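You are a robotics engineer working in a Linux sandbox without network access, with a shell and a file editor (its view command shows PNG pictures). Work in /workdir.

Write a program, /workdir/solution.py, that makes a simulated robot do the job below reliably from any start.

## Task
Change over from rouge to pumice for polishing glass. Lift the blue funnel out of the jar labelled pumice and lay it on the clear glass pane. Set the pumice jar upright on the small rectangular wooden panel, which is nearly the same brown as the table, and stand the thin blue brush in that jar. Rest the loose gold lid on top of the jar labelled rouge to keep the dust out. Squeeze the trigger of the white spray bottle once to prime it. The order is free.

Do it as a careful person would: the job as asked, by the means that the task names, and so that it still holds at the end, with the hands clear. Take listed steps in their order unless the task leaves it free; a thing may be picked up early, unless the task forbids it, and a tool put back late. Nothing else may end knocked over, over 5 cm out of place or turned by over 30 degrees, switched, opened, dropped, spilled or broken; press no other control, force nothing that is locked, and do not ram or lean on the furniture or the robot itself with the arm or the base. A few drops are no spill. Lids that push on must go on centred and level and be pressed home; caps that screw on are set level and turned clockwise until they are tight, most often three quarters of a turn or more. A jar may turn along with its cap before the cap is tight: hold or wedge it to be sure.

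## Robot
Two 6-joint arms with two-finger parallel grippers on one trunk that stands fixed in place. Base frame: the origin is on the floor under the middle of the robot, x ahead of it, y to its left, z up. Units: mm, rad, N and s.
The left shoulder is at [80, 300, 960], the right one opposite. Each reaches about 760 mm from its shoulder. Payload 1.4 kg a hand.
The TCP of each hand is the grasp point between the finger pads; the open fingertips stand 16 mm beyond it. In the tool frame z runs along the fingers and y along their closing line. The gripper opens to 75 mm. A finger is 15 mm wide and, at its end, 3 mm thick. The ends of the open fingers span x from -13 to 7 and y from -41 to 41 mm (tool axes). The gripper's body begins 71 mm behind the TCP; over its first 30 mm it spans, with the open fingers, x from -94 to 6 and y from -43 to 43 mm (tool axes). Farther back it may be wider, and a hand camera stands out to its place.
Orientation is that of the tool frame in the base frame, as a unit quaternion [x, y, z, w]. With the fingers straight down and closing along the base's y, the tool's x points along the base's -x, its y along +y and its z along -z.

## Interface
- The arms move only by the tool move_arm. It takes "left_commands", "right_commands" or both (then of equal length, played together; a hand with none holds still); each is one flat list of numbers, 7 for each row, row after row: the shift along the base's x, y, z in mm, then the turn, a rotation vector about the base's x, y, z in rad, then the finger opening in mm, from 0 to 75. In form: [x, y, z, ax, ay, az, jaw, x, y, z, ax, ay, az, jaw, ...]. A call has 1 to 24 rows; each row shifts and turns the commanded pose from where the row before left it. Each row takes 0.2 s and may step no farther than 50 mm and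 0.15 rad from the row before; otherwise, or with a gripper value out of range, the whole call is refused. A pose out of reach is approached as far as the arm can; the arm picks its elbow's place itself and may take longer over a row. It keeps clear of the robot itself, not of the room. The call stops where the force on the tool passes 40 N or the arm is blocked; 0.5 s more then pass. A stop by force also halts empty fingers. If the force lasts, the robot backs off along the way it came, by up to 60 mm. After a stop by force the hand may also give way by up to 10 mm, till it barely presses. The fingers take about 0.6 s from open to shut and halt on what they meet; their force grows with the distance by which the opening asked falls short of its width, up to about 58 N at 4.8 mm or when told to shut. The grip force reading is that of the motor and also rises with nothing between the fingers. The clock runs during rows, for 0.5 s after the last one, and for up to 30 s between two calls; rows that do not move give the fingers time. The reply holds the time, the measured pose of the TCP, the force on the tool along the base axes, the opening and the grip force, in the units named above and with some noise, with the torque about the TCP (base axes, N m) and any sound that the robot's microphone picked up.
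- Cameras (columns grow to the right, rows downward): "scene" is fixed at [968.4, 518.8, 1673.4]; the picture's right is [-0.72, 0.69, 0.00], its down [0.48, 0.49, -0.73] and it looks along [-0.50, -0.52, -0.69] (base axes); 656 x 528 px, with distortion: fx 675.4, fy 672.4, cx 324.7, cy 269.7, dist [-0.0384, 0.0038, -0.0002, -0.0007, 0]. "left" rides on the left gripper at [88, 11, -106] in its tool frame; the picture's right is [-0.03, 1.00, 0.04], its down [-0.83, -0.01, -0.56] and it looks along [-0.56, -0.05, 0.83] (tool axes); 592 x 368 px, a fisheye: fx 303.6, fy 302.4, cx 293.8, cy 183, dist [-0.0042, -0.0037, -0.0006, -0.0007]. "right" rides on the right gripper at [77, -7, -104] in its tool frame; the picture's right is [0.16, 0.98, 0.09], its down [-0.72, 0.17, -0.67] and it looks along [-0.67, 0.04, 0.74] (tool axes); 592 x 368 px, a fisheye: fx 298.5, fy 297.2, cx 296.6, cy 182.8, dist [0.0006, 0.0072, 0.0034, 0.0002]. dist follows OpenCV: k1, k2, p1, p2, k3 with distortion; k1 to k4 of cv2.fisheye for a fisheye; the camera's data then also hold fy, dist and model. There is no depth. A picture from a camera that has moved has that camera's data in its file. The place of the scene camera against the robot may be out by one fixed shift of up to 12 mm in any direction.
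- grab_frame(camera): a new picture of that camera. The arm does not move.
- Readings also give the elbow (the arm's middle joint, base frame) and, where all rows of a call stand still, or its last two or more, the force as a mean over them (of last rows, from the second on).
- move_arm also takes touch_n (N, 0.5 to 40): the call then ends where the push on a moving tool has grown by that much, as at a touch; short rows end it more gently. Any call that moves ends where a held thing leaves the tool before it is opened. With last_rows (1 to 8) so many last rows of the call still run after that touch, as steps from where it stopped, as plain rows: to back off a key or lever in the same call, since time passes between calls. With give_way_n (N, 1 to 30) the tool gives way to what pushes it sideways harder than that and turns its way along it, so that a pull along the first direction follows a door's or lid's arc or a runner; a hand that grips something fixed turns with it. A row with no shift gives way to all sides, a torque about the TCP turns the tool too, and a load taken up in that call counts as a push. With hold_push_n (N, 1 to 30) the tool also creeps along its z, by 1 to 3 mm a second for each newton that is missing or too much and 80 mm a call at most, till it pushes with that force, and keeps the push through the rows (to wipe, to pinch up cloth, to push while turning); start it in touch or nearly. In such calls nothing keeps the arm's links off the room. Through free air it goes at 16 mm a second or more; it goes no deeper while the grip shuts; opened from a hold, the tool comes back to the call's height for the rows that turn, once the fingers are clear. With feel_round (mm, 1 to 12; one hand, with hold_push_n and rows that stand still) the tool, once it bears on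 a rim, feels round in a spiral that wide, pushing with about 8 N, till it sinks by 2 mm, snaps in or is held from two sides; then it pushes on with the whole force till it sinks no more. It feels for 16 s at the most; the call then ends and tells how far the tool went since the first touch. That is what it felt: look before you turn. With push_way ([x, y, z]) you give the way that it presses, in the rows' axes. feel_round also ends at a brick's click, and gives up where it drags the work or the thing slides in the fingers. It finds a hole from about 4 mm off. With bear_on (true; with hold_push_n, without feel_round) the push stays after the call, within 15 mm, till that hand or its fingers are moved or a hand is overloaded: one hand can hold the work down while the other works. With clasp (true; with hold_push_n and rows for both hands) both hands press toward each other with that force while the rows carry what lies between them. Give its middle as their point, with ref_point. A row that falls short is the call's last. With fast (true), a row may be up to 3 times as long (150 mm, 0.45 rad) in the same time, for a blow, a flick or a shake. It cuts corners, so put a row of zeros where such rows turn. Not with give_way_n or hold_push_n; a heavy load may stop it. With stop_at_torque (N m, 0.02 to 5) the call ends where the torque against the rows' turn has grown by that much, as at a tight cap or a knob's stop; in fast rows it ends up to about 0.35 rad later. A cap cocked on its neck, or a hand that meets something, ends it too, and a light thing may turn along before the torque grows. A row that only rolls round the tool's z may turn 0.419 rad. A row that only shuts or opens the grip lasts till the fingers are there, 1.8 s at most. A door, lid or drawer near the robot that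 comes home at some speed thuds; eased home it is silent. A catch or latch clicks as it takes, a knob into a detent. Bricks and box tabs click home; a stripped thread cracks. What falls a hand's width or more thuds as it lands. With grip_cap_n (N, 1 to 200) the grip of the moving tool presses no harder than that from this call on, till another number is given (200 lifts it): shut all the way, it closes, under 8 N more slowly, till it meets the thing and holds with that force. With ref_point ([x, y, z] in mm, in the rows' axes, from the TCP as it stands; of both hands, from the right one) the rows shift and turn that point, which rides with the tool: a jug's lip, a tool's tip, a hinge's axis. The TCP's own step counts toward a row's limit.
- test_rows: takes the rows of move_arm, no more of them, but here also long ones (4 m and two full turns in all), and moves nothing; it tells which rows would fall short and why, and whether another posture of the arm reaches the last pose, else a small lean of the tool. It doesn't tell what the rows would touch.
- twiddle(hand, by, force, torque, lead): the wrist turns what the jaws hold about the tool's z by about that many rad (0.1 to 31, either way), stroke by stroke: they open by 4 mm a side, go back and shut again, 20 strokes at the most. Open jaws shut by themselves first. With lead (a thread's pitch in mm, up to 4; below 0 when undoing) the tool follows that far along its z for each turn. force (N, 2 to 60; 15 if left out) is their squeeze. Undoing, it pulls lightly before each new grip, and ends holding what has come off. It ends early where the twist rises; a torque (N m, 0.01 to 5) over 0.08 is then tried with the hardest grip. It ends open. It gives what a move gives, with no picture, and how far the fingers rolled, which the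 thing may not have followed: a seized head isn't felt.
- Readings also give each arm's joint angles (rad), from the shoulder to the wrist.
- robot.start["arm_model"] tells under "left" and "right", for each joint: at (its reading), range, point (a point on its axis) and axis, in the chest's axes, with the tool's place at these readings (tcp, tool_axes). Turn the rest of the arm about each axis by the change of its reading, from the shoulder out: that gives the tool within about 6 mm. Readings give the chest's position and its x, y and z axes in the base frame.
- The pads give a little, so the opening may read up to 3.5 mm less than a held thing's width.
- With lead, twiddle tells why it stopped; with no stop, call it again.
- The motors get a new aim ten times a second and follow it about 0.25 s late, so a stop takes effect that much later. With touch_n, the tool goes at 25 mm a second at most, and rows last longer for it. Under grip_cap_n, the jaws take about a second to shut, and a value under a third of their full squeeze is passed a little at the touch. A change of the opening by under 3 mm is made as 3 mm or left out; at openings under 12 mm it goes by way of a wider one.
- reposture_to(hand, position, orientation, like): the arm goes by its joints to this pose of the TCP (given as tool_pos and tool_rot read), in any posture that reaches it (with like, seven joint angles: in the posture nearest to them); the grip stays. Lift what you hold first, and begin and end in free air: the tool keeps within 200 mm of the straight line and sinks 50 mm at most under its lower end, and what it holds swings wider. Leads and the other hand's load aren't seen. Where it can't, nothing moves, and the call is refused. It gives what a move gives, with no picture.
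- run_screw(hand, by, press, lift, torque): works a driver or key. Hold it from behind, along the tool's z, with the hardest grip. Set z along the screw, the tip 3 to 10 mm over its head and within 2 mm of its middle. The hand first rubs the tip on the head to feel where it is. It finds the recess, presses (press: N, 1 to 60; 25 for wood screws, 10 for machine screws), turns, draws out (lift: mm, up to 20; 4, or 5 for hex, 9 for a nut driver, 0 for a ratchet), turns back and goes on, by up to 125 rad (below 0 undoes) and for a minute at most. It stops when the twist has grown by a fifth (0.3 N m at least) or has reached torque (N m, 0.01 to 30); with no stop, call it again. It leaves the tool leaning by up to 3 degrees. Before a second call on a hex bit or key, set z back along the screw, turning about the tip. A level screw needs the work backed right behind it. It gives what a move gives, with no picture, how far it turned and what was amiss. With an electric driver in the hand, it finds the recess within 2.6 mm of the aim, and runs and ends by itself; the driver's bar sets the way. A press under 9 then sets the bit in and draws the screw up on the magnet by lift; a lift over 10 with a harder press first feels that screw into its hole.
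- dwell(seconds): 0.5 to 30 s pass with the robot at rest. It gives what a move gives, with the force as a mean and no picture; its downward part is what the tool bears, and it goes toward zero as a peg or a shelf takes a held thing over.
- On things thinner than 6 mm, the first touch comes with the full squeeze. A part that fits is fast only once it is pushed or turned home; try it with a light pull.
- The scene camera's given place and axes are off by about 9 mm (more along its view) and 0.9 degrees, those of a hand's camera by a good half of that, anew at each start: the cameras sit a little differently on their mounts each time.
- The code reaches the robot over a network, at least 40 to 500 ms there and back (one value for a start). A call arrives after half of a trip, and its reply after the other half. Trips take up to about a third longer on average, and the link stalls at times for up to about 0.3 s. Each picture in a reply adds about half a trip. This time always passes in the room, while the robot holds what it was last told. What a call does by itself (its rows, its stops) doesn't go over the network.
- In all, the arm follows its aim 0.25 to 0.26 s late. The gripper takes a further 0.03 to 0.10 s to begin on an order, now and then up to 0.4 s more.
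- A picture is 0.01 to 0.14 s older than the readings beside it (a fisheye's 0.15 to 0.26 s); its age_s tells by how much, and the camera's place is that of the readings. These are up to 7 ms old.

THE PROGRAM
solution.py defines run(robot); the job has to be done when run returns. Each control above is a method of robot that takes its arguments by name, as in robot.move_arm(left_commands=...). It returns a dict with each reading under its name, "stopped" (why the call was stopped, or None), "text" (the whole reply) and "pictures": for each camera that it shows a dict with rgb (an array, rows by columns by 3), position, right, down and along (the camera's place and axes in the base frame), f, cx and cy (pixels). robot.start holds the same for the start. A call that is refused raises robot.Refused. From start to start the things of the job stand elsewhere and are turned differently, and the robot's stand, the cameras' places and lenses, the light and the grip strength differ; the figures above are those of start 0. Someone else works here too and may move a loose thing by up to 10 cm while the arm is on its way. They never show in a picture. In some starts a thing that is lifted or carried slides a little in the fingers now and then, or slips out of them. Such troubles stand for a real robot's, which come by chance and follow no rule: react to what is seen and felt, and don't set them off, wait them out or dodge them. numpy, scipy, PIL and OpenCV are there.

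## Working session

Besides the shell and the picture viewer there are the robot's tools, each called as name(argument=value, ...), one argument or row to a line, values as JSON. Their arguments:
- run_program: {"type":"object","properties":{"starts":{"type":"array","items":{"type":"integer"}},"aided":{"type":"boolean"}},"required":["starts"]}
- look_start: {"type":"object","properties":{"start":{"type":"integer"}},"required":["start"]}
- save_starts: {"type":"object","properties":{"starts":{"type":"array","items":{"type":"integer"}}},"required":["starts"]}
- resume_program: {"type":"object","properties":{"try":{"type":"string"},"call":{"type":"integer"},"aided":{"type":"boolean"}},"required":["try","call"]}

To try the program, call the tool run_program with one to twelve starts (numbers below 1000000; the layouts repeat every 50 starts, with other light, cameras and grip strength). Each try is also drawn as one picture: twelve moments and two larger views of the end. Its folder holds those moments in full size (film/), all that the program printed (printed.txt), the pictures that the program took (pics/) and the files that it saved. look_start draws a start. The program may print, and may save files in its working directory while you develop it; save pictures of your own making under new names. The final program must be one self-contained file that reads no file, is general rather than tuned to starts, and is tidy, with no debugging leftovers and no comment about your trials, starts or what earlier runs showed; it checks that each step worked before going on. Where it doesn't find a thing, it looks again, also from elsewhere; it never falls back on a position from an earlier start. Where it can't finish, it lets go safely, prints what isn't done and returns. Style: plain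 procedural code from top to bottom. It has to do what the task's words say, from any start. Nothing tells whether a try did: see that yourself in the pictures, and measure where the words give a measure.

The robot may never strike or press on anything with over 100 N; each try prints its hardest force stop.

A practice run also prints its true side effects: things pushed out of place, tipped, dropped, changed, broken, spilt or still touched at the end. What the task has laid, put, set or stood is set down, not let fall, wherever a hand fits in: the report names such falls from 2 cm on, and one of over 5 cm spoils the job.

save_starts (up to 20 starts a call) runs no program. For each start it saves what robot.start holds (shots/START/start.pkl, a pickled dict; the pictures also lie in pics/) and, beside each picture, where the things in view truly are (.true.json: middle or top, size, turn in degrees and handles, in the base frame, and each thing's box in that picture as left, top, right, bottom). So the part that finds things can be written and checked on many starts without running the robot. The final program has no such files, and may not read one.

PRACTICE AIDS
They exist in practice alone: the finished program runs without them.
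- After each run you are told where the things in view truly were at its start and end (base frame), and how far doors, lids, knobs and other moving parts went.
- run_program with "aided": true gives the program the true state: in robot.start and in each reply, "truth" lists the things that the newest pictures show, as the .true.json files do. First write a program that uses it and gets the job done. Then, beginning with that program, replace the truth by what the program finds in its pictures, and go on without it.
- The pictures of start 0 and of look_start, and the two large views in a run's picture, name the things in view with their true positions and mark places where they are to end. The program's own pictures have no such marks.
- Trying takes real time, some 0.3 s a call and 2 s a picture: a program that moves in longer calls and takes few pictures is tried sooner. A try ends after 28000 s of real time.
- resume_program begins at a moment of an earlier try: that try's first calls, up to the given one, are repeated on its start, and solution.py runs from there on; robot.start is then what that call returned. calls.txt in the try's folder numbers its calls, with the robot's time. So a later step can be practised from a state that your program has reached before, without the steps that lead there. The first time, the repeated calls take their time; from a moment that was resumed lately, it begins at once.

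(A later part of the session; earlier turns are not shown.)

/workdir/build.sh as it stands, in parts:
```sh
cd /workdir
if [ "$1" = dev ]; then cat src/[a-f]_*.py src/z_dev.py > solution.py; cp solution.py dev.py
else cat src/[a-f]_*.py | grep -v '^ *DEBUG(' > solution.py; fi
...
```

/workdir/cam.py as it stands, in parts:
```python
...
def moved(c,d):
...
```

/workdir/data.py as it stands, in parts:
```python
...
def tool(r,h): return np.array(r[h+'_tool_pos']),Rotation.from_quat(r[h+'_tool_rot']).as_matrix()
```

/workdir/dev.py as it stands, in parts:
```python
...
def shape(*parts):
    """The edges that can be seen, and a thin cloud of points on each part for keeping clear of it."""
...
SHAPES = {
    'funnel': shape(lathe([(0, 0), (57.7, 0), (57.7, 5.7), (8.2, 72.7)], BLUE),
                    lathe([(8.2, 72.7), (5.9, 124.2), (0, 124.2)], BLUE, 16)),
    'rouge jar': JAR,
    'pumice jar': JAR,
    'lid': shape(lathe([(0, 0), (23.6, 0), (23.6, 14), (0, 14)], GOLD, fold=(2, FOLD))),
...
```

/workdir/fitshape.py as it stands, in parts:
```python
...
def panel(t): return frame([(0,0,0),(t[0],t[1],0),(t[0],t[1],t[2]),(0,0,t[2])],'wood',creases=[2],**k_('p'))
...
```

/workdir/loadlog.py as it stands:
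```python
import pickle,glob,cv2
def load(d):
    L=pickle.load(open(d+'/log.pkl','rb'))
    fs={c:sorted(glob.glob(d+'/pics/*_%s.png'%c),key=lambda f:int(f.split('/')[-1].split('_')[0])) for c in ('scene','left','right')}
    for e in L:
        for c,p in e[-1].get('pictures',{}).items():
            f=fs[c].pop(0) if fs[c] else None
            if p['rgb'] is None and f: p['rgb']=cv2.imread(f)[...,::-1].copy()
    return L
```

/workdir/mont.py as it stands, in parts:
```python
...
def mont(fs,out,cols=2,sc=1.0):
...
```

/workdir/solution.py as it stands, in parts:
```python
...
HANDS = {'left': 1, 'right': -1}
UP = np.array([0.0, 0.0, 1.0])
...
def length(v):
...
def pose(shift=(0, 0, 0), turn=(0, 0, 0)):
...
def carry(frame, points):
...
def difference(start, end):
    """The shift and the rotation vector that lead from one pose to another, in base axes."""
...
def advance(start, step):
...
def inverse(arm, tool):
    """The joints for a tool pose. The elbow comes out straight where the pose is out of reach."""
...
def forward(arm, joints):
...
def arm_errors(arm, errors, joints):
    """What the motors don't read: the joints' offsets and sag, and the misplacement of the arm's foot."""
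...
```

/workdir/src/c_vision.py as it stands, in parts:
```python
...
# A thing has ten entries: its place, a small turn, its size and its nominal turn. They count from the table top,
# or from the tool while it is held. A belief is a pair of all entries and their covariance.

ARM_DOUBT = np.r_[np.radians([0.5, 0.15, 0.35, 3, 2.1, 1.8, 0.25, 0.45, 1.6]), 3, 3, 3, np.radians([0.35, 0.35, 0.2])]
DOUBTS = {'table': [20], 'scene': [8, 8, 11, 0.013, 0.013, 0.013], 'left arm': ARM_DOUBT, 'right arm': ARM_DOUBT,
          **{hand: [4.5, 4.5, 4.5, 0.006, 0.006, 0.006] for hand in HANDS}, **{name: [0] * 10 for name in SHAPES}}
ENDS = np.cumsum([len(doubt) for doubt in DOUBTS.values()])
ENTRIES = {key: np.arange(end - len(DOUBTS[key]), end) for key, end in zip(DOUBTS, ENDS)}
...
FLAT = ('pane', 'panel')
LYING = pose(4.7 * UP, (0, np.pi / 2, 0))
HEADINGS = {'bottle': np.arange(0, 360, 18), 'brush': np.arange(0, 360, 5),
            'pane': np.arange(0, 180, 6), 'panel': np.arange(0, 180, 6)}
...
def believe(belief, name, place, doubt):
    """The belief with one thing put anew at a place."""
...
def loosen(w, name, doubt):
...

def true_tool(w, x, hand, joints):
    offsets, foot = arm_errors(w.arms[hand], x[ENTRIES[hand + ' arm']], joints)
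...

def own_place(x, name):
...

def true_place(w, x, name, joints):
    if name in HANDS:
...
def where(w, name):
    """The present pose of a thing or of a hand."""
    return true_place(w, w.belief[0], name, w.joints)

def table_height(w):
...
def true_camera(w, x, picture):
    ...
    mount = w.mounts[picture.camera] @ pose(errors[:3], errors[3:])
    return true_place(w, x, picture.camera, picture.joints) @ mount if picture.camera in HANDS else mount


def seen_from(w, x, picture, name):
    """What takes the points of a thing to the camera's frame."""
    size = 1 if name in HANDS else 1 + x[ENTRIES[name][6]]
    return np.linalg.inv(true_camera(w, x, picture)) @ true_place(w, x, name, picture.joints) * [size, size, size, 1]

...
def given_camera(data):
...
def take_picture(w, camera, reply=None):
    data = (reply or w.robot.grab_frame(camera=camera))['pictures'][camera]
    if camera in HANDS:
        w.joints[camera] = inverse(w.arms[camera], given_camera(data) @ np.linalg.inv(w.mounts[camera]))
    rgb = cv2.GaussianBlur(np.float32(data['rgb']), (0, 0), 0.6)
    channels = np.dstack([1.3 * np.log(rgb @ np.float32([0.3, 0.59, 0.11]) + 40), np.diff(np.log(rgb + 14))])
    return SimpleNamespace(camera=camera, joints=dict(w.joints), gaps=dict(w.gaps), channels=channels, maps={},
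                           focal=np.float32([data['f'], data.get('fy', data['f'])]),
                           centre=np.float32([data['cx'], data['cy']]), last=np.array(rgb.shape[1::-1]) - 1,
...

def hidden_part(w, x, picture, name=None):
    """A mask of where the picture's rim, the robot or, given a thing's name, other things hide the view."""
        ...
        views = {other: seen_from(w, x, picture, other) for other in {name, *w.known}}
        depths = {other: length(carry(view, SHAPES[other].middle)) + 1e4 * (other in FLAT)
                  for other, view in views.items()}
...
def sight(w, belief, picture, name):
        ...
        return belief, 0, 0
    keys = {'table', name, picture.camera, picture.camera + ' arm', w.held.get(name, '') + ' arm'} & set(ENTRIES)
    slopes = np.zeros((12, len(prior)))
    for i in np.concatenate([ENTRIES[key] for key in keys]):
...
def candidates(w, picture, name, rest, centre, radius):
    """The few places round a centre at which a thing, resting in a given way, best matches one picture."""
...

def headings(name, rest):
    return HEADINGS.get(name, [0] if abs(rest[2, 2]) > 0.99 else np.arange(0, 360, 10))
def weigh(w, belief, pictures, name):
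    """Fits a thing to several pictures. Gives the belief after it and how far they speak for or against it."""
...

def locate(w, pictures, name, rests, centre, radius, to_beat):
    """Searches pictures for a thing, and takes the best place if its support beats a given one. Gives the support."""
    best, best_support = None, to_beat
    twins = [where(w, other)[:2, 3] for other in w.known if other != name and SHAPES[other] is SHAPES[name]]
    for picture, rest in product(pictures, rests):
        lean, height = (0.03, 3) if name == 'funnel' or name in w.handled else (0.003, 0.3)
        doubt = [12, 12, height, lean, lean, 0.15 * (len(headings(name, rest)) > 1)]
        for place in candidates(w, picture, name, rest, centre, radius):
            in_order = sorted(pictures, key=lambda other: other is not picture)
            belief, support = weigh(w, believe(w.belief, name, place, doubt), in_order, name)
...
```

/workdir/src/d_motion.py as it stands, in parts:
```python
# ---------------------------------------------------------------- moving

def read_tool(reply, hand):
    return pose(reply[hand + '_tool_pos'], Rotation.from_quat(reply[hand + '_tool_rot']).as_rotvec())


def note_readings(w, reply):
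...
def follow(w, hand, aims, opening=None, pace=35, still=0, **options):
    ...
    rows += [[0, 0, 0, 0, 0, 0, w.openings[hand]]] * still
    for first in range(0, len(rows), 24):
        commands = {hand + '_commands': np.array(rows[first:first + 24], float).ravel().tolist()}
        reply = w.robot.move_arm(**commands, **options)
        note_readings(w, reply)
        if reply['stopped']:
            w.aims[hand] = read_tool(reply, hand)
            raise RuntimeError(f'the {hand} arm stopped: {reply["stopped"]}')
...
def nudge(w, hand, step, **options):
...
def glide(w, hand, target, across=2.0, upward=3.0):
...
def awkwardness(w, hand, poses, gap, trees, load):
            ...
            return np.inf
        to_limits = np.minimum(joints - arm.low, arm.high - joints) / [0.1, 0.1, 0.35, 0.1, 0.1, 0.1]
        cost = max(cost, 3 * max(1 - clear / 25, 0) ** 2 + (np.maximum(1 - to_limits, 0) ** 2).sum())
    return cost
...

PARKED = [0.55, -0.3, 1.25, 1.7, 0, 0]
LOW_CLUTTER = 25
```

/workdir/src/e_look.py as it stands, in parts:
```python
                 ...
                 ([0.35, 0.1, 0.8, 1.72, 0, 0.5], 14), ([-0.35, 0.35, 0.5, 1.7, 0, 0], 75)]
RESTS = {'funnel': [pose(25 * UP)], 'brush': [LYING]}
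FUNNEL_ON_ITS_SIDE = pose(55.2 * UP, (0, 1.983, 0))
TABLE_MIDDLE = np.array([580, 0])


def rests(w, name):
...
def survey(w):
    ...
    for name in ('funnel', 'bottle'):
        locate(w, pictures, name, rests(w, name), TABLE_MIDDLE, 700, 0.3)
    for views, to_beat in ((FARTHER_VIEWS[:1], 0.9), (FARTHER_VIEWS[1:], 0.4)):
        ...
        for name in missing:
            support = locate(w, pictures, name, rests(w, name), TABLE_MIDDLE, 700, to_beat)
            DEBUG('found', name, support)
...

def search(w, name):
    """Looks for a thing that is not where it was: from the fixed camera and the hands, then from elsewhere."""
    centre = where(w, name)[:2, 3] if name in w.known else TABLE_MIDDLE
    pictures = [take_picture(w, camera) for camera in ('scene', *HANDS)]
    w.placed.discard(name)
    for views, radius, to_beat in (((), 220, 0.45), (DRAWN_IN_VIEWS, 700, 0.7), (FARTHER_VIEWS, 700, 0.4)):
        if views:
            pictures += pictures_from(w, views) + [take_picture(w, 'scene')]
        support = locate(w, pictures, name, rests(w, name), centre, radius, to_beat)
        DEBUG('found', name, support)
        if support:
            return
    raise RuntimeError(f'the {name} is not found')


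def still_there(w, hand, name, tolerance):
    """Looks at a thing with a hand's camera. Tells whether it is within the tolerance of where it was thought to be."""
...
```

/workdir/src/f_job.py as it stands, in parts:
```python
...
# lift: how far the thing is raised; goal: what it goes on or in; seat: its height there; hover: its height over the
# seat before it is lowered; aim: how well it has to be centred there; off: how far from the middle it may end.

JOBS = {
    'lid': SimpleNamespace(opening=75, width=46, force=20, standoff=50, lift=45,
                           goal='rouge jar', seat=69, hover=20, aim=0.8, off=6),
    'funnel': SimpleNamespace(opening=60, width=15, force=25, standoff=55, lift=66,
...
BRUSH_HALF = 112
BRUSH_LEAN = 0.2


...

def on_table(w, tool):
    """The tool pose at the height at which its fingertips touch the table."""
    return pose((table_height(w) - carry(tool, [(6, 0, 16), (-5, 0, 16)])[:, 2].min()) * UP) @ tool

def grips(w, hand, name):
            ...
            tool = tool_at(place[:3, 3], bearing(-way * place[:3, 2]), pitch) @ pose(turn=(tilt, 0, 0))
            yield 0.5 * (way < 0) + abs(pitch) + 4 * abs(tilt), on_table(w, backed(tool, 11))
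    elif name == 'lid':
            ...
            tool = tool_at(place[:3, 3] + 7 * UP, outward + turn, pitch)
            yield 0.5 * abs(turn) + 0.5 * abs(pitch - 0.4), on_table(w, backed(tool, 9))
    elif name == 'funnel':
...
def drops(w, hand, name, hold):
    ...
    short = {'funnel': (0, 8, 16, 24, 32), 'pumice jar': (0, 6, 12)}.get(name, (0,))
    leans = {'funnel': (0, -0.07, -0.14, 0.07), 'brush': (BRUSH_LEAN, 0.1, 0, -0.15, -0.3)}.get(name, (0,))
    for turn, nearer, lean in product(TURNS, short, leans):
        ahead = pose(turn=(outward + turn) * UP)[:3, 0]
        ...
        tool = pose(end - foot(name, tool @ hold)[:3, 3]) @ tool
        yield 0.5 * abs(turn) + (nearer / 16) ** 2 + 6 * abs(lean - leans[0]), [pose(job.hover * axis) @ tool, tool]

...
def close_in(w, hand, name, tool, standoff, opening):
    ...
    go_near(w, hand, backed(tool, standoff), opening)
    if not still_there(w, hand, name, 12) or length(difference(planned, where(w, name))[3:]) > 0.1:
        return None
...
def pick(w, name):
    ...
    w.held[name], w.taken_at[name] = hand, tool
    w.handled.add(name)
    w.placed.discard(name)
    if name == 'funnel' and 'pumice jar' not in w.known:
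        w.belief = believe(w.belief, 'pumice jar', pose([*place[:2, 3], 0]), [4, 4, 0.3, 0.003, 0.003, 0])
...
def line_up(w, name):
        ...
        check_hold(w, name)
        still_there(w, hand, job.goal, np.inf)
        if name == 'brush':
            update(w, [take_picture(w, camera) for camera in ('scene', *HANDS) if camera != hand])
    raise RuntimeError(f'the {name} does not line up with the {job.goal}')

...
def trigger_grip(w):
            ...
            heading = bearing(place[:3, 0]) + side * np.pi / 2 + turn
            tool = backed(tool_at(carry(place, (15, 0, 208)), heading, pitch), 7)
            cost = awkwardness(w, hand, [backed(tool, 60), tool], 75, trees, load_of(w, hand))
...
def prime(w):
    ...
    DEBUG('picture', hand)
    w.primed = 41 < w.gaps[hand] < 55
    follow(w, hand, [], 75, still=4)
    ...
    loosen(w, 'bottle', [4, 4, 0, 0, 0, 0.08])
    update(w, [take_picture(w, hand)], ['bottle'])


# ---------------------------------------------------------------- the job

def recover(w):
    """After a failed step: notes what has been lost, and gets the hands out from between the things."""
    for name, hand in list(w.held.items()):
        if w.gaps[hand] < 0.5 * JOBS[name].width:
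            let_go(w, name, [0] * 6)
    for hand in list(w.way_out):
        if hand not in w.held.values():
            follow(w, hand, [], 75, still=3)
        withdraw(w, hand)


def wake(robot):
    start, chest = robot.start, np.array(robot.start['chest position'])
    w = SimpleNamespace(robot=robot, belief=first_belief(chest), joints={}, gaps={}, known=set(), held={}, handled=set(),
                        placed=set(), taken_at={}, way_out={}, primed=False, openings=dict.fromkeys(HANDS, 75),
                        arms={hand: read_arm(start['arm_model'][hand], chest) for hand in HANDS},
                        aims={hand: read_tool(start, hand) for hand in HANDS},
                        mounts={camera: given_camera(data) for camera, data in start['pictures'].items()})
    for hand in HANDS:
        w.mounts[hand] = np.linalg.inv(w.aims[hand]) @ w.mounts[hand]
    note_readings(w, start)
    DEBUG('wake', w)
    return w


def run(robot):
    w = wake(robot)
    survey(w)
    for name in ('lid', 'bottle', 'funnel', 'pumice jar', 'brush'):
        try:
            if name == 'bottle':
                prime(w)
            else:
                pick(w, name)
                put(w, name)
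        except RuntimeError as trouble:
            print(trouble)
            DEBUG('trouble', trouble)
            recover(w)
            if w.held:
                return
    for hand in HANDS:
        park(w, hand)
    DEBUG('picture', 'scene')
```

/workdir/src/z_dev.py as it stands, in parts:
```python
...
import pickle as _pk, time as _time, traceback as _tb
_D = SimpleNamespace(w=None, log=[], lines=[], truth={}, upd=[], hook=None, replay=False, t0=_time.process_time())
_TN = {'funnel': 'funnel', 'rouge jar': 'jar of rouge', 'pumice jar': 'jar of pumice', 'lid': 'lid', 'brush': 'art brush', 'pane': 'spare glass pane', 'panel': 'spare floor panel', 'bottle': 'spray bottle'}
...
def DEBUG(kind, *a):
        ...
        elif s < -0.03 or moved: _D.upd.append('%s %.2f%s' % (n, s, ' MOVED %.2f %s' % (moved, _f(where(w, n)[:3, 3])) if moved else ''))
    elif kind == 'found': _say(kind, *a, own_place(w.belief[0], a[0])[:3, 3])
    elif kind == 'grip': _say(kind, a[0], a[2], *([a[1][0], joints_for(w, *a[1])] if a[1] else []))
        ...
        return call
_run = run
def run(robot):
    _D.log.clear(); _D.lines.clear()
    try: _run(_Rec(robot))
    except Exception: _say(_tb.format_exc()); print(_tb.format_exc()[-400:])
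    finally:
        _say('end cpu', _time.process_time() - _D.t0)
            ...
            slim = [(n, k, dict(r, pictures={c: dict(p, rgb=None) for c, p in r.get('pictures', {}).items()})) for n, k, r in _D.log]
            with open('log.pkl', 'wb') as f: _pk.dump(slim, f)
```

View /workdir/v/a.png

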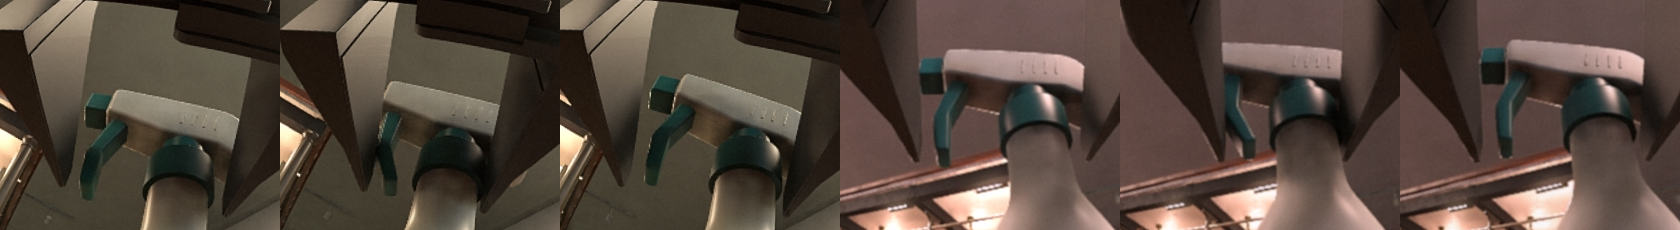

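```bash
cd /workdir; cat > ed.py <<'E'
def sub(f,*pairs):
    f='/workdir/src/'+f; s=open(f).read()
    for a,b in zip(pairs[::2],pairs[1::2]):
        assert s.count(a)==1,(s.count(a),a)
        s=s.replace(a,b)
    open(f,'w').write(s)
def fn(f,name,new):
    import re
    f='/workdir/src/'+f; s=open(f).read()
    m=re.search(r'^def %s\(.*?(?=^\S|\Z)'%name,s,re.S|re.M); assert m,name
    open(f,'w').write(s[:m.start()]+(new.strip('\n')+'\n\n\n' if new else '')+s[m.end():])
E
python3 - <<'E'
from ed import *
sub('c_vision.py',
"""# or from the tool while it is held. A belief is a pair of all entries and their covariance.
""","""# or from the tool while it is held. An arm's play has seven: the slack in its yaw, and a shift and a turn of the tool.
# The play changes with each move, so every recent picture keeps its own. A belief pairs all entries and their covariance.
""",
"""DOUBTS = {'table': [20], 'scene': [8, 8, 11, 0.013, 0.013, 0.013], 'left arm': ARM_DOUBT, 'right arm': ARM_DOUBT,
""","""PLAY_DOUBT = np.array([0.003, 0.7, 0.7, 0.7, 0.0015, 0.0015, 0.0015])
RECENT = 20
DOUBTS = {'table': [20], 'scene': [8, 8, 11, 0.013, 0.013, 0.013], 'left arm': ARM_DOUBT, 'right arm': ARM_DOUBT,
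          **{f'{key} play': PLAY_DOUBT for key in (*HANDS, *range(RECENT))},
""")
fn('c_vision.py','true_tool','''
def stir_play(w, hand, distance):
    """Forgets the more of an arm's play the farther it has moved."""
    (x, cov), at, kept = w.belief, ENTRIES[w.plays[hand]], np.exp(-(1 + distance) / 25)
    x[at] *= kept
    cov[at] *= kept
    cov[:, at] *= kept
    cov[at, at] += (1 - kept ** 2) * PLAY_DOUBT ** 2


def keep_play(w, hand):
    """Copies an arm's present play for a picture. Gives the key of the copy."""
    w.pictures_taken += 1
    key = f'{w.pictures_taken % RECENT} play'
    (x, cov), copy, present = w.belief, ENTRIES[key], ENTRIES[w.plays[hand]]
    x[copy] = x[present]
    cov[copy] = cov[present]
    cov[:, copy] = cov[:, present]
    return key


def true_tool(w, x, hand, joints, play=np.zeros(7)):
    offsets, foot = arm_errors(w.arms[hand], x[ENTRIES[hand + ' arm']], joints)
    offsets[0] += play[0]
    return foot @ forward(w.arms[hand], joints + offsets) @ pose(play[1:4], play[4:])
''')
fn('c_vision.py','true_place','''
def true_place(w, x, name, moment):
    """The pose of a thing or of a hand at the moment of a picture, or at present if the moment is w."""
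    if name in HANDS:
        return true_tool(w, x, name, moment.joints[name], x[ENTRIES[moment.plays[name]]])
    if name in w.held:
        return true_place(w, x, w.held[name], moment) @ own_place(x, name)
    return pose(x[0] * UP) @ own_place(x, name)
''')
sub('c_vision.py',
'''    """The present pose of a thing or of a hand."""
    return true_place(w, w.belief[0], name, w.joints)''','''    return true_place(w, w.belief[0], name, w)''',
"true_place(w, x, picture.camera, picture.joints)","true_place(w, x, picture.camera, picture)",
"true_place(w, x, name, picture.joints)","true_place(w, x, name, picture)",
"""    if camera in HANDS:
        w.joints[camera] = inverse(w.arms[camera], given_camera(data) @ np.linalg.inv(w.mounts[camera]))
""","""    plays = dict(w.plays)
    if camera in HANDS:
        w.joints[camera] = inverse(w.arms[camera], given_camera(data) @ np.linalg.inv(w.mounts[camera]))
        plays[camera] = keep_play(w, camera)
""",
"""joints=dict(w.joints), gaps=dict(w.gaps), channels=channels, maps={},
                           focal""","""joints=dict(w.joints), plays=plays, gaps=dict(w.gaps),
                           channels=channels, maps={}, focal""",
"""    keys = {'table', name, picture.camera, picture.camera + ' arm', w.held.get(name, '') + ' arm'} & set(ENTRIES)
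""","""    hands = {picture.camera, w.held.get(name)} & set(HANDS)
    keys = {'table', name, picture.camera, *(hand + ' arm' for hand in hands), *(picture.plays[hand] for hand in hands)}
""",
"1e4 * (other in FLAT)","1e4 * (other in (*FLAT, 'brush'))",
"""def locate(w, pictures, name, rests, centre, radius, to_beat):
    \"\"\"Searches pictures for a thing, and takes the best place if its support beats a given one. Gives the support.\"\"\"
""","""def locate(w, pictures, name, centre, radius, to_beat):
    \"\"\"Searches pictures for a thing, and takes the best place if its support beats a given one. Gives the support.\"\"\"
""",
"""    for picture, rest in product(pictures, rests):
        lean, height = (0.03, 3) if name == 'funnel' or name in w.handled else (0.003, 0.3)
        doubt = [12, 12, height, lean, lean, 0.15 * (len(headings(name, rest)) > 1)]
        for place in candidates(w, picture, name, rest, centre, radius):
""","""    for picture, (rest, *area) in product(pictures, rests(w, name, centre, radius)):
        lean, height = (0.04, 3) if name == 'funnel' or rest[2, 3] > 5 else (0.003, 0.3)
        doubt = [12, 12, height, lean, lean, 0.15 * (len(headings(name, rest)) > 1)]
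        for place in candidates(w, picture, name, rest, *area):
""",
"""def headings(name, rest):""",'''def rests(w, name, centre, radius):
    """The ways in which a thing may rest, each with the centre and the radius of the area where it may do so."""
    if name not in w.handled:
        return [(FIRST_RESTS.get(name, pose()), centre, radius)]
    return ([(rest, centre, radius) for rest in LOOSE_RESTS[name]]
            + [(rest, where(w, under)[:2, 3], 0) for thing, under, rest in STACKED_RESTS
               if thing == name and under in w.known])


def headings(name, rest):''',
"""HEADINGS = {""","""FIRST_RESTS = {'funnel': pose(25 * UP), 'brush': LYING}
LOOSE_RESTS = {'funnel': [pose(2 * UP), pose(55.2 * UP, (0, 1.983, 0))], 'brush': [LYING],
               'lid': [pose()], 'pumice jar': [pose()]}
STACKED_RESTS = [('funnel', 'pumice jar', pose(25 * UP)), ('lid', 'rouge jar', pose(69 * UP)),
                 ('pumice jar', 'panel', pose(9 * UP)), ('brush', 'pumice jar', pose((25, 0, 114), (0, 0.445, 0))),
                 ('brush', 'pumice jar', pose((25, 0, 114), (0, 0.445 - np.pi, 0)))]
HEADINGS = {""")
sub('d_motion.py',
"""# ---------------------------------------------------------------- moving
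""","""# ---------------------------------------------------------------- moving

PARKED = [0.55, -0.3, 1.25, 1.7, 0, 0]
LOW_CLUTTER = 25

""","""PARKED = [0.55, -0.3, 1.25, 1.7, 0, 0]
LOW_CLUTTER = 25


def read_tool""","""PARKED_ = 0


def read_tool""","""PARKED = [0.55, -0.3, 1.25, 1.7, 0, 0]
LOW_CLUTTER = 25


""","","PARKED_ = 0","PARKED = [0.55, -0.3, 1.25, 1.7, 0, 0]\nLOW_CLUTTER = 25",
"""    for first in range(0, len(rows), 24):
        commands = {hand + '_commands': np.array(rows[first:first + 24], float).ravel().tolist()}
        reply = w.robot.move_arm(**commands, **options)
        note_readings(w, reply)
""","""    for first in range(0, len(rows), 24):
        part = np.array(rows[first:first + 24], float)
        reply = w.robot.move_arm(**{hand + '_commands': part.ravel().tolist()}, **options)
        note_readings(w, reply)
        stir_play(w, hand, length(part[:, :3]).sum())
""",
"/ [0.1, 0.1, 0.35, 0.1, 0.1, 0.1]","/ [0.1, 0.1, 0.75, 0.1, 0.1, 0.1]",
"(np.maximum(1 - to_limits, 0) ** 2).sum())","2 * (np.maximum(1 - to_limits, 0) ** 2).sum())")
sub('e_look.py',
"""RESTS = {'funnel': [pose(25 * UP)], 'brush': [LYING]}
FUNNEL_ON_ITS_SIDE = pose(55.2 * UP, (0, 1.983, 0))
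""","",
"locate(w, pictures, name, rests(w, name), TABLE_MIDDLE, 700, 0.3)","locate(w, pictures, name, TABLE_MIDDLE, 700, 0.3)",
"locate(w, pictures, name, rests(w, name), TABLE_MIDDLE, 700, to_beat)","locate(w, pictures, name, TABLE_MIDDLE, 700, to_beat)")
fn('e_look.py','rests','')
fn('e_look.py','update','''
def update(w, cameras, wanted=()):
    """Follows the things in new pictures, and searches round any that is wanted or seems gone. Gives their support."""
    pictures, supports = [take_picture(w, camera) for camera in cameras], {}
    for name in sorted(w.known, key=lambda name: (name in wanted, name in w.held, name)):
        if name in w.held:
            loosen(w, name, [2.5, 0.3, 2.5, 0.02, 0.08, 0.02])
        elif name in wanted:
            loosen(w, name, [1, 1])
        belief, support = weigh(w, w.belief, pictures, name)
        elsewhere = name not in w.held and (name in wanted or support < GONE) and locate(
            w, pictures, name, where(w, name)[:2, 3], 110, max(support + 0.1 * len(pictures), 0.2))
        if not elsewhere and support > 0:
            w.belief = belief
        supports[name] = elsewhere or support
        DEBUG('update', name, support, elsewhere, wanted)
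    DEBUG('updated', pictures)
    return supports
''')
fn('e_look.py','search','''
def search(w, name):
    """Looks for a thing that is not where it was: from the fixed camera and the hands, then from elsewhere."""
    last_place = where(w, name)[:2, 3]
    pictures = [take_picture(w, camera) for camera in ('scene', *HANDS)]
    for views, *area, to_beat in (((), last_place, 220, 0.45), (DRAWN_IN_VIEWS, TABLE_MIDDLE, 700, 0.7),
                                  (FARTHER_VIEWS, TABLE_MIDDLE, 700, 0.4)):
        if views:
            pictures += pictures_from(w, views) + [take_picture(w, 'scene')]
        support = locate(w, pictures, name, *area, to_beat)
        DEBUG('found', name, support)
        DEBUG('updated', pictures)
        if support:
            return
    raise RuntimeError(f'the {name} is not found')
''')
fn('e_look.py','still_there','''
def still_there(w, hand, name, tolerance=np.inf, enough=0.02):
    """Looks at a thing, first with a hand's camera. Tells whether it is within the tolerance of where it was."""
    before = carry(where(w, name), SHAPES[name].middle)
    if update(w, [hand], [name])[name] < enough and update(w, ['scene'], [name])[name] < 0.05:
        search(w, name)
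    return length(carry(where(w, name), SHAPES[name].middle) - before) < tolerance
''')
sub('e_look.py',"TABLE_MIDDLE = np.array([580, 0])\n","TABLE_MIDDLE = np.array([580, 0])\nGONE = -0.12\n")

sub('f_job.py',"seat=69, hover=20, aim=0.8, off=6","seat=69, hover=30, aim=2.5, off=3.5",
"""def on_table(w, tool):
    \"\"\"The tool pose at the height at which its fingertips touch the table.\"\"\"
    return pose((table_height(w) - carry""","""def tips_at(height, tool):
    \"\"\"The tool pose raised or lowered till its fingertips are at a height.\"\"\"
    return pose((height - carry""",
"on_table(w, backed(tool, 11))","tips_at(table_height(w), backed(tool, 11))",
"on_table(w, backed(tool, 9))","tips_at(place[2, 3], backed(tool, 9))",
"""    leans = {'funnel': (0, -0.07, -0.14, 0.07), 'brush': (BRUSH_LEAN, 0.1, 0, -0.15, -0.3)}.get(name, (0,))
""","""    leans = (0.2, 0.1, 0, -0.15, -0.3) if name == 'brush' else (0, -0.07, -0.14, 0.07)
    lean_cost = 6 if name in ('brush', 'funnel') else 25
""","6 * abs(lean - leans[0]), [pose(job.hover * axis) @ tool, tool]","lean_cost * abs(lean - leans[0])\n        yield cost, [pose(job.hover * axis) @ tool, tool]",
"        yield 0.5 * abs(turn) + (nearer / 16)","        cost = 0.5 * abs(turn) + (nearer / 16)",
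"BRUSH_LEAN = 0.2\n","LID_DEPTH = 9\n",
"(15, 0, 208)","(15, 0, 201)","41 < w.gaps[hand] < 55","41 < w.gaps[hand] < 55.5",
"update(w, [take_picture(w, hand)], ['bottle'])","""update(w, [hand], ['bottle'])
    if not w.primed:
        raise RuntimeError('the trigger did not go home')""",
"    w.handled.add(name)\n    w.placed.discard(name)\n","    w.handled.add(name)\n",
"""        still_there(w, hand, job.goal, np.inf)
        if name == 'brush':
            update(w, [take_picture(w, camera) for camera in ('scene', *HANDS) if camera != hand])
""","""        still_there(w, hand, job.goal, enough=0.02 if name == 'lid' else -0.07)
        if name != 'lid':
            update(w, [camera for camera in ('scene', *HANDS) if camera != hand], [job.goal])
""")
fn('f_job.py','put','''
def ease_lid_on(w, hand, offset):
    """Sinks the lid in short steps, centring it by sight before each. Gives the height that is left to its seat."""
    heights = []
    for step in range(36):
        loosen(w, 'rouge jar', [0.3, 0.3])
        if update(w, [hand])['rouge jar'] < GONE:
            raise RuntimeError('the rouge jar is gone')
        check_hold(w, 'lid')
        error = where(w, 'rouge jar')[:3, 3] + [*offset, JOBS['lid'].seat] - where(w, 'lid')[:3, 3]
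        over_rim = -error[2] - LID_DEPTH
        DEBUG('ease', error)
        if length(error[:2]) > 12:
            raise RuntimeError('the lid is not over the rouge jar')
        if over_rim < -3:
            return lower(w, hand, pose(error[2] * UP) @ where(w, hand))
        centred = length(error[:2]) < 0.5 + 0.03 * step + 0.25 * max(over_rim - 4, 0)
        heights += [over_rim] * int(centred)
        if len(heights) > 3 and heights[-4] < over_rim + 2 < 5:
            break
        nudge(w, hand, np.r_[np.clip(0.7 * error[:2], -3, 3), -2.5 * centred, 0, 0, 0], still=1)
    return -error[2]


def seat_lid(w, hand):
    """Tries to get the lid over the neck, a little aside each time. Gives the height that is left to its seat."""
    for offset in ((0, 0), (0, 0), (-1, 0), (1, 0), (0, 1), (0, -1), (0, 0)):
        withdraw(w, hand)
        w.way_out[hand] = line_up(w, 'lid')[0]
        left = ease_lid_on(w, hand, offset)
        if left < 4:
            break
    return left


def in_place(w, name):
    """Tells whether a thing was last seen standing on or in its goal."""
    job = JOBS[name]
    if name in w.held or not {name, job.goal} <= w.known:
        return False
    base = foot(name, where(w, name))
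    offset = base[:3, 3] - where(w, job.goal)[:3, 3] - job.seat * UP
    DEBUG('in place', name, offset, np.arccos(min(base[2, 2], 1)))
    return length(offset[:2]) < job.off[0] and abs(offset[2]) < job.off[1] and length(base[:2, 2]) < job.off[2]


def put(w, name):
    job, hand = JOBS[name], w.held[name]
    if name == 'lid':
        left = seat_lid(w, hand)
    else:
        w.way_out[hand], seated = line_up(w, name)
        if name == 'brush':
            glide(w, hand, advance(seated, 0.5 * difference(seated, w.way_out[hand])), 3, 8)
        left = lower(w, hand, seated, 0 if name == 'brush' else 3)
    check_hold(w, name)
    DEBUG('seated', name, left)
    if left > 12:
        raise RuntimeError(f'the {name} does not go down')
    let_go(w, name)
    still_there(w, hand, name)
    if not in_place(w, name):
        raise RuntimeError(f'the {name} is not in its place')


def put_back(w, name):
    hand, taken = w.held[name], w.taken_at[name]
    go_near(w, hand, pose(JOBS[name].lift * UP) @ taken)
    lower(w, hand, taken)
    let_go(w, name)
''')
fn('f_job.py','let_go','''
def let_go(w, name):
    hand, job = w.held[name], JOBS[name]
    w.belief = believe(w.belief, name, pose(-table_height(w) * UP) @ where(w, name), [2, 2, 2, 0.08, 0.08, 0])
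    w.way_out[hand] = backed(pose(10 * UP) @ where(w, hand), job.standoff)
    del w.held[name]
    follow(w, hand, [], min(job.width + 25, 75), still=3)
    withdraw(w, hand)
''')
sub('f_job.py',"off=3.5","off=(3.5, 3, 0.12)","off=40","off=(45, 9, 0.2)","off=22","off=(24, 6, 0.12)","off=25","off=(40, 25, 0.6)",
"aim: how well it has to be centred there; off: how far from the middle it may end.","aim: how well it has to be centred there; off: how far aside, how high and how\n# slanted its lower end may come to rest.")
fn('f_job.py','recover','''
def recover(w):
    """After a failed step: notes what has been lost, and gets the hands out from between the things."""
    for name, hand in list(w.held.items()):
        follow(w, hand, [], still=2)
        if w.gaps[hand] < 0.5 * JOBS[name].width:
            w.belief = believe(w.belief, name, pose([*where(w, name)[:2, 3], 0]) @ LOOSE_RESTS[name][0], [0] * 6)
            w.way_out[hand] = backed(pose(30 * UP) @ where(w, hand), 60)
            w.lost.add(name)
            del w.held[name]
    for hand in list(w.way_out):
        if hand not in w.held.values():
            follow(w, hand, [], 75, still=3)
        withdraw(w, hand)


def attempt(w, step, *arguments):
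    """Runs a step, and gets clear if it fails. Tells whether it worked."""
    try:
        step(w, *arguments)
        return True
    except (RuntimeError, w.robot.Refused) as trouble:
        print(trouble)
        DEBUG('trouble', trouble)
    if step is not recover:
        attempt(w, recover)
    return False


def find_again(w, name):
    for hand in HANDS:
        park(w, hand)
    search(w, name)
    w.lost.discard(name)


def is_done(w, name):
    return w.primed if name == 'bottle' else name not in w.lost and in_place(w, name)


def is_ready(w, name):
    """The jar can't be taken under the funnel, and the brush goes in once the jar is on the panel."""
    if name == 'pumice jar':
        return name in w.known and length(difference(where(w, name), where(w, 'funnel'))[:2]) > 50
    return name != 'brush' or is_done(w, 'pumice jar')


def do(w, name):
    for thing in (name, JOBS[name].goal) if name in JOBS else (name,):
        if thing not in w.known - w.lost:
            find_again(w, thing)
    if name == 'bottle':
        prime(w)
    elif not in_place(w, name):
        if name not in w.held:
            pick(w, name)
        put(w, name)


def review(w):
    """Takes the hands away and looks whether all that was set down is still in its place."""
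    for hand in HANDS:
        park(w, hand)
    for name, support in update(w, ['scene', *HANDS]).items():
        if name in w.handled and support < GONE:
            w.lost.add(name)
''')
sub('f_job.py',"placed=set(), taken_at={}, way_out={}, primed=False, openings","lost=set(), taken_at={}, way_out={}, primed=False, pictures_taken=0,\n                        plays={hand: hand + ' play' for hand in HANDS}, openings")
fn('f_job.py','run','''
def run(robot):
    w = wake(robot)
    attempt(w, survey)
    for _ in range(3):
        for name in STEPS:
            for _ in range(3):
                if set(w.held) <= {name} and is_ready(w, name) and not is_done(w, name):
                    attempt(w, do, name)
            if name in w.held:
                attempt(w, put_back, name)
        attempt(w, review)
        if all(is_done(w, name) for name in STEPS):
            return
    for name in STEPS:
        if not is_done(w, name):
            print('Not done:', STEPS[name])
''')
sub('f_job.py',"""# ---------------------------------------------------------------- the job
""","""# ---------------------------------------------------------------- the job

STEPS = {'lid': 'rest the lid on the rouge jar', 'bottle': 'squeeze the trigger', 'funnel': 'lay the funnel on the pane',
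         'pumice jar': 'set the pumice jar on the panel', 'brush': 'stand the brush in the pumice jar'}

""")
s=open('src/z_dev.py').read()
s=s.replace("""    elif kind == 'found':""","""    elif kind == 'updated':
        for p in a[0]:
            _D.snaps[p.index] = dict(x=w.belief[0].copy(), known=set(w.known), held=dict(w.held), joints=p.joints, plays=p.plays, gaps=p.gaps, handled=set(w.handled))
            if p.camera in HANDS and len(a[0]) == 1: _D.upd.append('play ' + _f(np.round(w.belief[0][ENTRIES[p.plays[p.camera]]] * [1e3, 1, 1, 1, 1e3, 1e3, 1e3], 1)).replace('0 ', ' '))
    elif kind == 'ease':
        t = {t['name']: t for t in _D.log[-1][2].get('truth', [])}; u = ' '.join(x for x in _D.upd if not x.startswith('LID')); _D.upd.clear()
        _say('ease', a[0], 'tilt %.1f' % np.degrees(length(where(w, 'lid')[:2, 2])), *(['true', (np.array(t['jar of rouge']['centre']) - t['lid']['centre'] + [0, 0, 38]).astype(int).tolist(), t['lid']['tilt']] if {'lid', 'jar of rouge'} <= set(t) else []), u)
    elif kind == 'in place':
        if _D.seen.get(a[0]) != _f(np.round(a[1] / 3)) and length(a[1]) < 70: _say(kind, *a)
        _D.seen[a[0]] = _f(np.round(a[1] / 3))
    elif kind == 'found':""").replace("replay=False,","replay=False, snaps={}, seen={},").replace("_run = run\n","""_run = run
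_take = take_picture
def take_picture(w, camera, reply=None):
    p = _take(w, camera, reply); p.index = 0 if reply else len(_D.log) - 1
    return p
""").replace("_pk.dump(slim, f)","_pk.dump(slim, f)\n            with open('snaps.pkl', 'wb') as f: _pk.dump(_D.snaps, f)")
open('src/z_dev.py','w').write(s)
E
cat > ov.py <<'E'
# python3 ov.py run_dir calls [scale [crop]] : overlays of the belief after each of those pictures -> v/a.png
import sys,pickle,numpy as np,cv2
from types import SimpleNamespace as NS
from mont import mont
from loadlog import load
d=sys.argv[1]; sc=float(sys.argv[3]) if len(sys.argv)>3 else 1; crop=len(sys.argv)>4
M={}; exec(open(d+'/solution.py').read(),M); L=load(d); S=pickle.load(open(d+'/snaps.pkl','rb')); w=M['wake'](NS(start=L[0][2])); ims=[]
for i in map(int,sys.argv[2].split(',')):
    r=L[i][2]; c=list(r['pictures'])[0]; p=M['take_picture'](w,c,r)
    im=cv2.resize(r['pictures'][c]['rgb'][...,::-1],None,fx=sc,fy=sc,interpolation=cv2.INTER_CUBIC)
    if i in S:
        s=S[i]; x=s['x']; w.belief=(x.copy(),w.belief[1]); w.known,w.held=s['known'],s['held']; p.joints,p.plays,p.gaps=s['joints'],s['plays'],s['gaps']
        for n in list(w.known):
            l=M['outline'](p,M['SHAPES'][n].edges,M['seen_from'](w,x,p,n),M['hidden_part'](w,x,p,n))
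            for a in l.pixels[::1 if sc>1.4 else 2]: cv2.circle(im,((a+.5)*sc*8-4).astype(int),4,(0,255,0),-1,cv2.LINE_AA,3)
    if c!='scene':
        im=im[::-1,::-1].copy()
        if crop: im=im[int(110*sc):,int(150*sc):int(440*sc)].copy()
    cv2.putText(im,str(i),(4,18),0,.6,(0,255,255),2); ims.append(im)
mont(ims,'v/a.png',max(1,min(len(ims),int(1900//ims[0].shape[1]))))
E
bash build.sh dev
```

```text
1394 solution.py
```

run_program(
  starts=[3,6,0,7],
  aided=true,
)

```text
start 3: the program ran to its end; ended at 289 s after 183 calls; force stops 0; side effects: none; picture: runs/012_start3/film.png
truly, at the start (base frame, mm): spray bottle trigger middle [526.0, 16.0, 1113.0], turned to -0.0 degrees (shut 0.0, open 20.0); funnel middle [605.0, 251.0, 976.0], turned -95.0 degrees; spare glass pane middle [830.0, 272.0, 890.0], turned -103.0 degrees; jar of pumice middle [606.0, 261.0, 927.0], turned -95.0 degrees; spare floor panel middle [675.0, 513.0, 893.0], turned -59.0 degrees; art brush middle [588.0, 417.0, 893.0], turned 171.0 degrees; lid middle [450.0, -6.0, 895.0], turned -55.0 degrees; jar of rouge middle [462.0, 172.0, 927.0], turned -117.0 degrees; rubber stamp middle [616.0, -137.0, 927.0], turned -47.0 degrees; cloth drawer middle [603.0, 131.0, 749.0], slid to 0.0 (shut 0.0, open 330.0); spray bottle middle [538.0, -19.0, 1023.0], turned -71.0 degrees
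truly, at the end (base frame, mm): spray bottle trigger middle [525.0, 18.0, 1113.0], turned to -0.0 degrees (shut 0.0, open 20.0); funnel middle [815.0, 263.0, 955.0], turned -94.0 degrees; spare glass pane middle [830.0, 272.0, 890.0], turned -103.0 degrees; jar of pumice middle [674.0, 517.0, 937.0], turned -63.0 degrees; spare floor panel middle [675.0, 513.0, 893.0], turned -59.0 degrees; art brush middle [588.0, 417.0, 893.0], turned 171.0 degrees; lid middle [460.0, 172.0, 965.0], turned -45.0 degrees; jar of rouge middle [460.0, 172.0, 927.0], turned -117.0 degrees
truly, parts that move: spray bottle trigger turns from 0 (shut) to 20 (open) degrees: -0 at the start, -0 to 20 on the way, -0 at the end; cloth drawer slides from 0 (shut) to 330 (open) mm: 0 at the start, 0 to 0 on the way, 0 at the end; zero button slides from 0 (shut) to 4 (open) mm: -0 at the start, -0 to -0 on the way, -0 at the end; mains switch turns from 0 (shut) to 48 (open) degrees: 48 at the start, 48 to 48 on the way, 48 at the end; speed dial turns from 0 (shut) to 90 (open) degrees: 0 at the start, 0 to 0 on the way, 0 at the end; model lamp switch turns from 0 (shut) to 48 (open) degrees: 48 at the start, 48 to 48 on the way, 48 at the end; slotter clutch switch turns from 0 (shut) to 48 (open) degrees: -0 at the start, -0 to -0 on the way, -0 at the end; start button slides from 0 (shut) to 4 (open) mm: -0 at the start, -0 to -0 on the way, -0 at the end
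no hand can take the brush to the pumice jar
no hand can take the brush to the pumice jar
no hand can take the brush to the pumice jar
no hand can take the brush to the pumice jar
no hand can take the brush to the pumice jar
no hand can take the brush to the pumice jar
no hand can take the brush to the pumice jar
no hand can take the brush to the pumice jar
no hand can take the brush to the pumice jar
Not done: stand the brush in the pumice jar

start 6: the program ran to its end; ended at 867 s after 442 calls; force stops 0; side effects: none; picture: runs/012_start6/film.png
truly, at the start (base frame, mm): spray bottle trigger middle [658.0, -291.0, 1108.0], turned to -0.0 degrees (shut 0.0, open 20.0); funnel middle [591.0, -4.0, 971.0], turned -94.0 degrees; spare glass pane middle [744.0, -45.0, 885.0], turned -178.0 degrees; jar of pumice middle [592.0, 6.0, 921.0], turned -94.0 degrees; spare floor panel middle [644.0, 185.0, 887.0], turned -166.0 degrees; art brush middle [506.0, 77.0, 887.0], turned 73.0 degrees; lid middle [441.0, -270.0, 890.0], turned -115.0 degrees; jar of rouge middle [579.0, -148.0, 921.0], turned 50.0 degrees; spares drawer middle [629.0, 414.0, 744.0], slid to 0.0 (shut 0.0, open 330.0); open tin of wax middle [553.0, 570.0, 892.0], turned -94.0 degrees; spray bottle middle [629.0, -314.0, 1017.0], turned -142.0 degrees; rubber stamp middle [641.0, -424.0, 921.0], turned -106.0 degrees; cloth drawer middle [590.0, -125.0, 744.0], slid to 0.0 (shut 0.0, open 330.0); brass title plate middle [756.0, 475.0, 885.0], turned -97.0 degrees; paint brush middle [810.0, 270.0, 891.0], turned -96.0 degrees
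truly, at the end (base frame, mm): spray bottle trigger middle [658.0, -292.0, 1108.0], turned to -0.0 degrees (shut 0.0, open 20.0); funnel middle [745.0, -54.0, 950.0], turned -109.0 degrees; spare glass pane middle [744.0, -45.0, 885.0], turned -178.0 degrees; jar of pumice middle [644.0, 184.0, 931.0], turned -74.0 degrees; spare floor panel middle [644.0, 185.0, 887.0], turned -166.0 degrees; art brush middle [669.0, 178.0, 998.0], turned 166.0 degrees; lid middle [569.0, -151.0, 959.0], turned -81.0 degrees; jar of rouge middle [569.0, -151.0, 921.0], turned 72.0 degrees; open tin of wax middle [553.0, 570.0, 892.0], turned -94.0 degrees; spray bottle middle [629.0, -314.0, 1017.0], turned -142.0 degrees; rubber stamp middle [641.0, -424.0, 921.0], turned -106.0 degrees
truly, parts that move: spray bottle trigger turns from 0 (shut) to 20 (open) degrees: -0 at the start, -0 to 20 on the way, -0 at the end; spares drawer slides from 0 (shut) to 330 (open) mm: 0 at the start, 0 to 0 on the way, 0 at the end; cloth drawer slides from 0 (shut) to 330 (open) mm: 0 at the start, 0 to 0 on the way, 0 at the end; zero button slides from 0 (shut) to 4 (open) mm: -0 at the start, -0 to -0 on the way, -0 at the end; model lamp switch turns from 0 (shut) to 48 (open) degrees: 48 at the start, 48 to 48 on the way, 48 at the end; stop button slides from 0 (shut) to 4 (open) mm: -0 at the start, -0 to -0 on the way, -0 at the end; speed dial turns from 0 (shut) to 90 (open) degrees: 0 at the start, 0 to 0 on the way, 0 at the end; start button slides from 0 (shut) to 4 (open) mm: -0 at the start, -0 to -0 on the way, -0 at the end
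the left arm stopped: stopped in row 6 (left hand): the held thing left the tool; the commanded pose is now the measured one
the brush is not in its place
no hand can take the brush to the pumice jar
no hand can take the brush to the pumice jar
the rouge jar is not found
the rouge jar is not found
the rouge jar is not found
the rouge jar is not found
the rouge jar is not found
the rouge jar is not found
Not done: rest the lid on the rouge jar

start 0: the program ran to its end; ended at 302 s after 180 calls; force stops 0; side effects: none; picture: runs/012_start0/film.png
truly, at the start (base frame, mm): spray bottle trigger middle [627.0, -275.0, 1105.0], turned to -0.0 degrees (shut 0.0, open 20.0); funnel middle [572.0, -18.0, 968.0], turned -88.0 degrees; spare glass pane middle [734.0, 19.0, 882.0], turned 15.0 degrees; jar of pumice middle [572.0, -8.0, 919.0], turned -88.0 degrees; spare floor panel middle [584.0, 260.0, 885.0], turned 17.0 degrees; art brush middle [421.0, 260.0, 885.0], turned 80.0 degrees; lid middle [471.0, -293.0, 887.0], turned -120.0 degrees; jar of rouge middle [519.0, -156.0, 919.0], turned -66.0 degrees; open tin of wax middle [474.0, 549.0, 890.0], turned -88.0 degrees; spares drawer middle [567.0, 402.0, 741.0], slid to 0.0 (shut 0.0, open 330.0); spray bottle middle [611.0, -308.0, 1015.0], turned -116.0 degrees; cloth drawer middle [584.0, -138.0, 741.0], slid to 0.0 (shut 0.0, open 330.0); rubber stamp middle [659.0, -434.0, 919.0], turned -56.0 degrees; brass title plate middle [687.0, 476.0, 882.0], turned -91.0 degrees
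truly, at the end (base frame, mm): spray bottle trigger middle [627.0, -275.0, 1105.0], turned to -0.0 degrees (shut 0.0, open 20.0); funnel middle [733.0, 11.0, 947.0], turned -79.0 degrees; spare glass pane middle [734.0, 19.0, 882.0], turned 15.0 degrees; jar of pumice middle [586.0, 260.0, 929.0], turned -59.0 degrees; spare floor panel middle [584.0, 260.0, 885.0], turned 17.0 degrees; art brush middle [611.0, 262.0, 995.0], turned -176.0 degrees; lid middle [518.0, -156.0, 957.0], turned -104.0 degrees; jar of rouge middle [518.0, -156.0, 919.0], turned -66.0 degrees; open tin of wax middle [474.0, 549.0, 890.0], turned -88.0 degrees; spray bottle middle [611.0, -308.0, 1015.0], turned -116.0 degrees
truly, parts that move: spray bottle trigger turns from 0 (shut) to 20 (open) degrees: -0 at the start, -0 to 20 on the way, -0 at the end; spares drawer slides from 0 (shut) to 330 (open) mm: 0 at the start, 0 to 0 on the way, 0 at the end; cloth drawer slides from 0 (shut) to 330 (open) mm: 0 at the start, 0 to 0 on the way, 0 at the end; zero button slides from 0 (shut) to 4 (open) mm: -0 at the start, -0 to -0 on the way, -0 at the end; stop button slides from 0 (shut) to 4 (open) mm: -0 at the start, -0 to -0 on the way, -0 at the end; start button slides from 0 (shut) to 4 (open) mm: -0 at the start, -0 to -0 on the way, -0 at the end; speed dial turns from 0 (shut) to 90 (open) degrees: 0 at the start, 0 to 0 on the way, 0 at the end; mains switch turns from 0 (shut) to 48 (open) degrees: 48 at the start, 48 to 48 on the way, 48 at the end

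start 7: the program ran to its end; ended at 499 s after 287 calls; force stops 0; side effects: none; picture: runs/012_start7/film.png
truly, at the start (base frame, mm): spray bottle trigger middle [613.0, -177.0, 1107.0], turned to -0.0 degrees (shut 0.0, open 20.0); funnel middle [562.0, 111.0, 970.0], turned -84.0 degrees; spare glass pane middle [730.0, 119.0, 884.0], turned -16.0 degrees; jar of pumice middle [561.0, 120.0, 921.0], turned -84.0 degrees; spare floor panel middle [561.0, 281.0, 887.0], turned 179.0 degrees; art brush middle [478.0, 377.0, 887.0], turned -133.0 degrees; lid middle [472.0, -185.0, 889.0], turned -32.0 degrees; jar of rouge middle [421.0, 67.0, 921.0], turned 140.0 degrees; spray bottle middle [625.0, -212.0, 1017.0], turned -71.0 degrees; spares drawer middle [528.0, 529.0, 743.0], slid to 0.0 (shut 0.0, open 330.0); open tin of wax middle [425.0, 670.0, 892.0], turned -84.0 degrees; rubber stamp middle [727.0, -256.0, 921.0], turned -106.0 degrees; cloth drawer middle [582.0, -8.0, 743.0], slid to 0.0 (shut 0.0, open 330.0); paint brush middle [713.0, 433.0, 890.0], turned -127.0 degrees
truly, at the end (base frame, mm): spray bottle trigger middle [610.0, -178.0, 1107.0], turned to -0.0 degrees (shut 0.0, open 20.0); funnel middle [732.0, 108.0, 949.0], turned -91.0 degrees; spare glass pane middle [730.0, 119.0, 884.0], turned -16.0 degrees; jar of pumice middle [567.0, 282.0, 931.0], turned -67.0 degrees; spare floor panel middle [561.0, 281.0, 887.0], turned 179.0 degrees; art brush middle [592.0, 280.0, 997.0], turned 177.0 degrees; lid middle [419.0, 65.0, 959.0], turned -3.0 degrees; jar of rouge middle [419.0, 65.0, 921.0], turned 140.0 degrees; open tin of wax middle [425.0, 670.0, 892.0], turned -84.0 degrees; spray bottle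 middle [623.0, -212.0, 1017.0], turned -69.0 degrees
truly, parts that move: spray bottle trigger turns from 0 (shut) to 20 (open) degrees: -0 at the start, -0 to 20 on the way, -0 at the end; spares drawer slides from 0 (shut) to 330 (open) mm: 0 at the start, 0 to 0 on the way, 0 at the end; cloth drawer slides from 0 (shut) to 330 (open) mm: 0 at the start, 0 to 0 on the way, 0 at the end; stop button slides from 0 (shut) to 4 (open) mm: -0 at the start, -0 to -0 on the way, -0 at the end; speed dial turns from 0 (shut) to 90 (open) degrees: 0 at the start, 0 to 0 on the way, 0 at the end; zero button slides from 0 (shut) to 4 (open) mm: -0 at the start, -0 to -0 on the way, -0 at the end; start button slides from 0 (shut) to 4 (open) mm: -0 at the start, -0 to -0 on the way, -0 at the end; model lamp switch turns from 0 (shut) to 48 (open) degrees: 48 at the start, 48 to 48 on the way, 48 at the end
the lid is not in its place
the rouge jar is not found
the rouge jar is not found
the pumice jar does not go down
```

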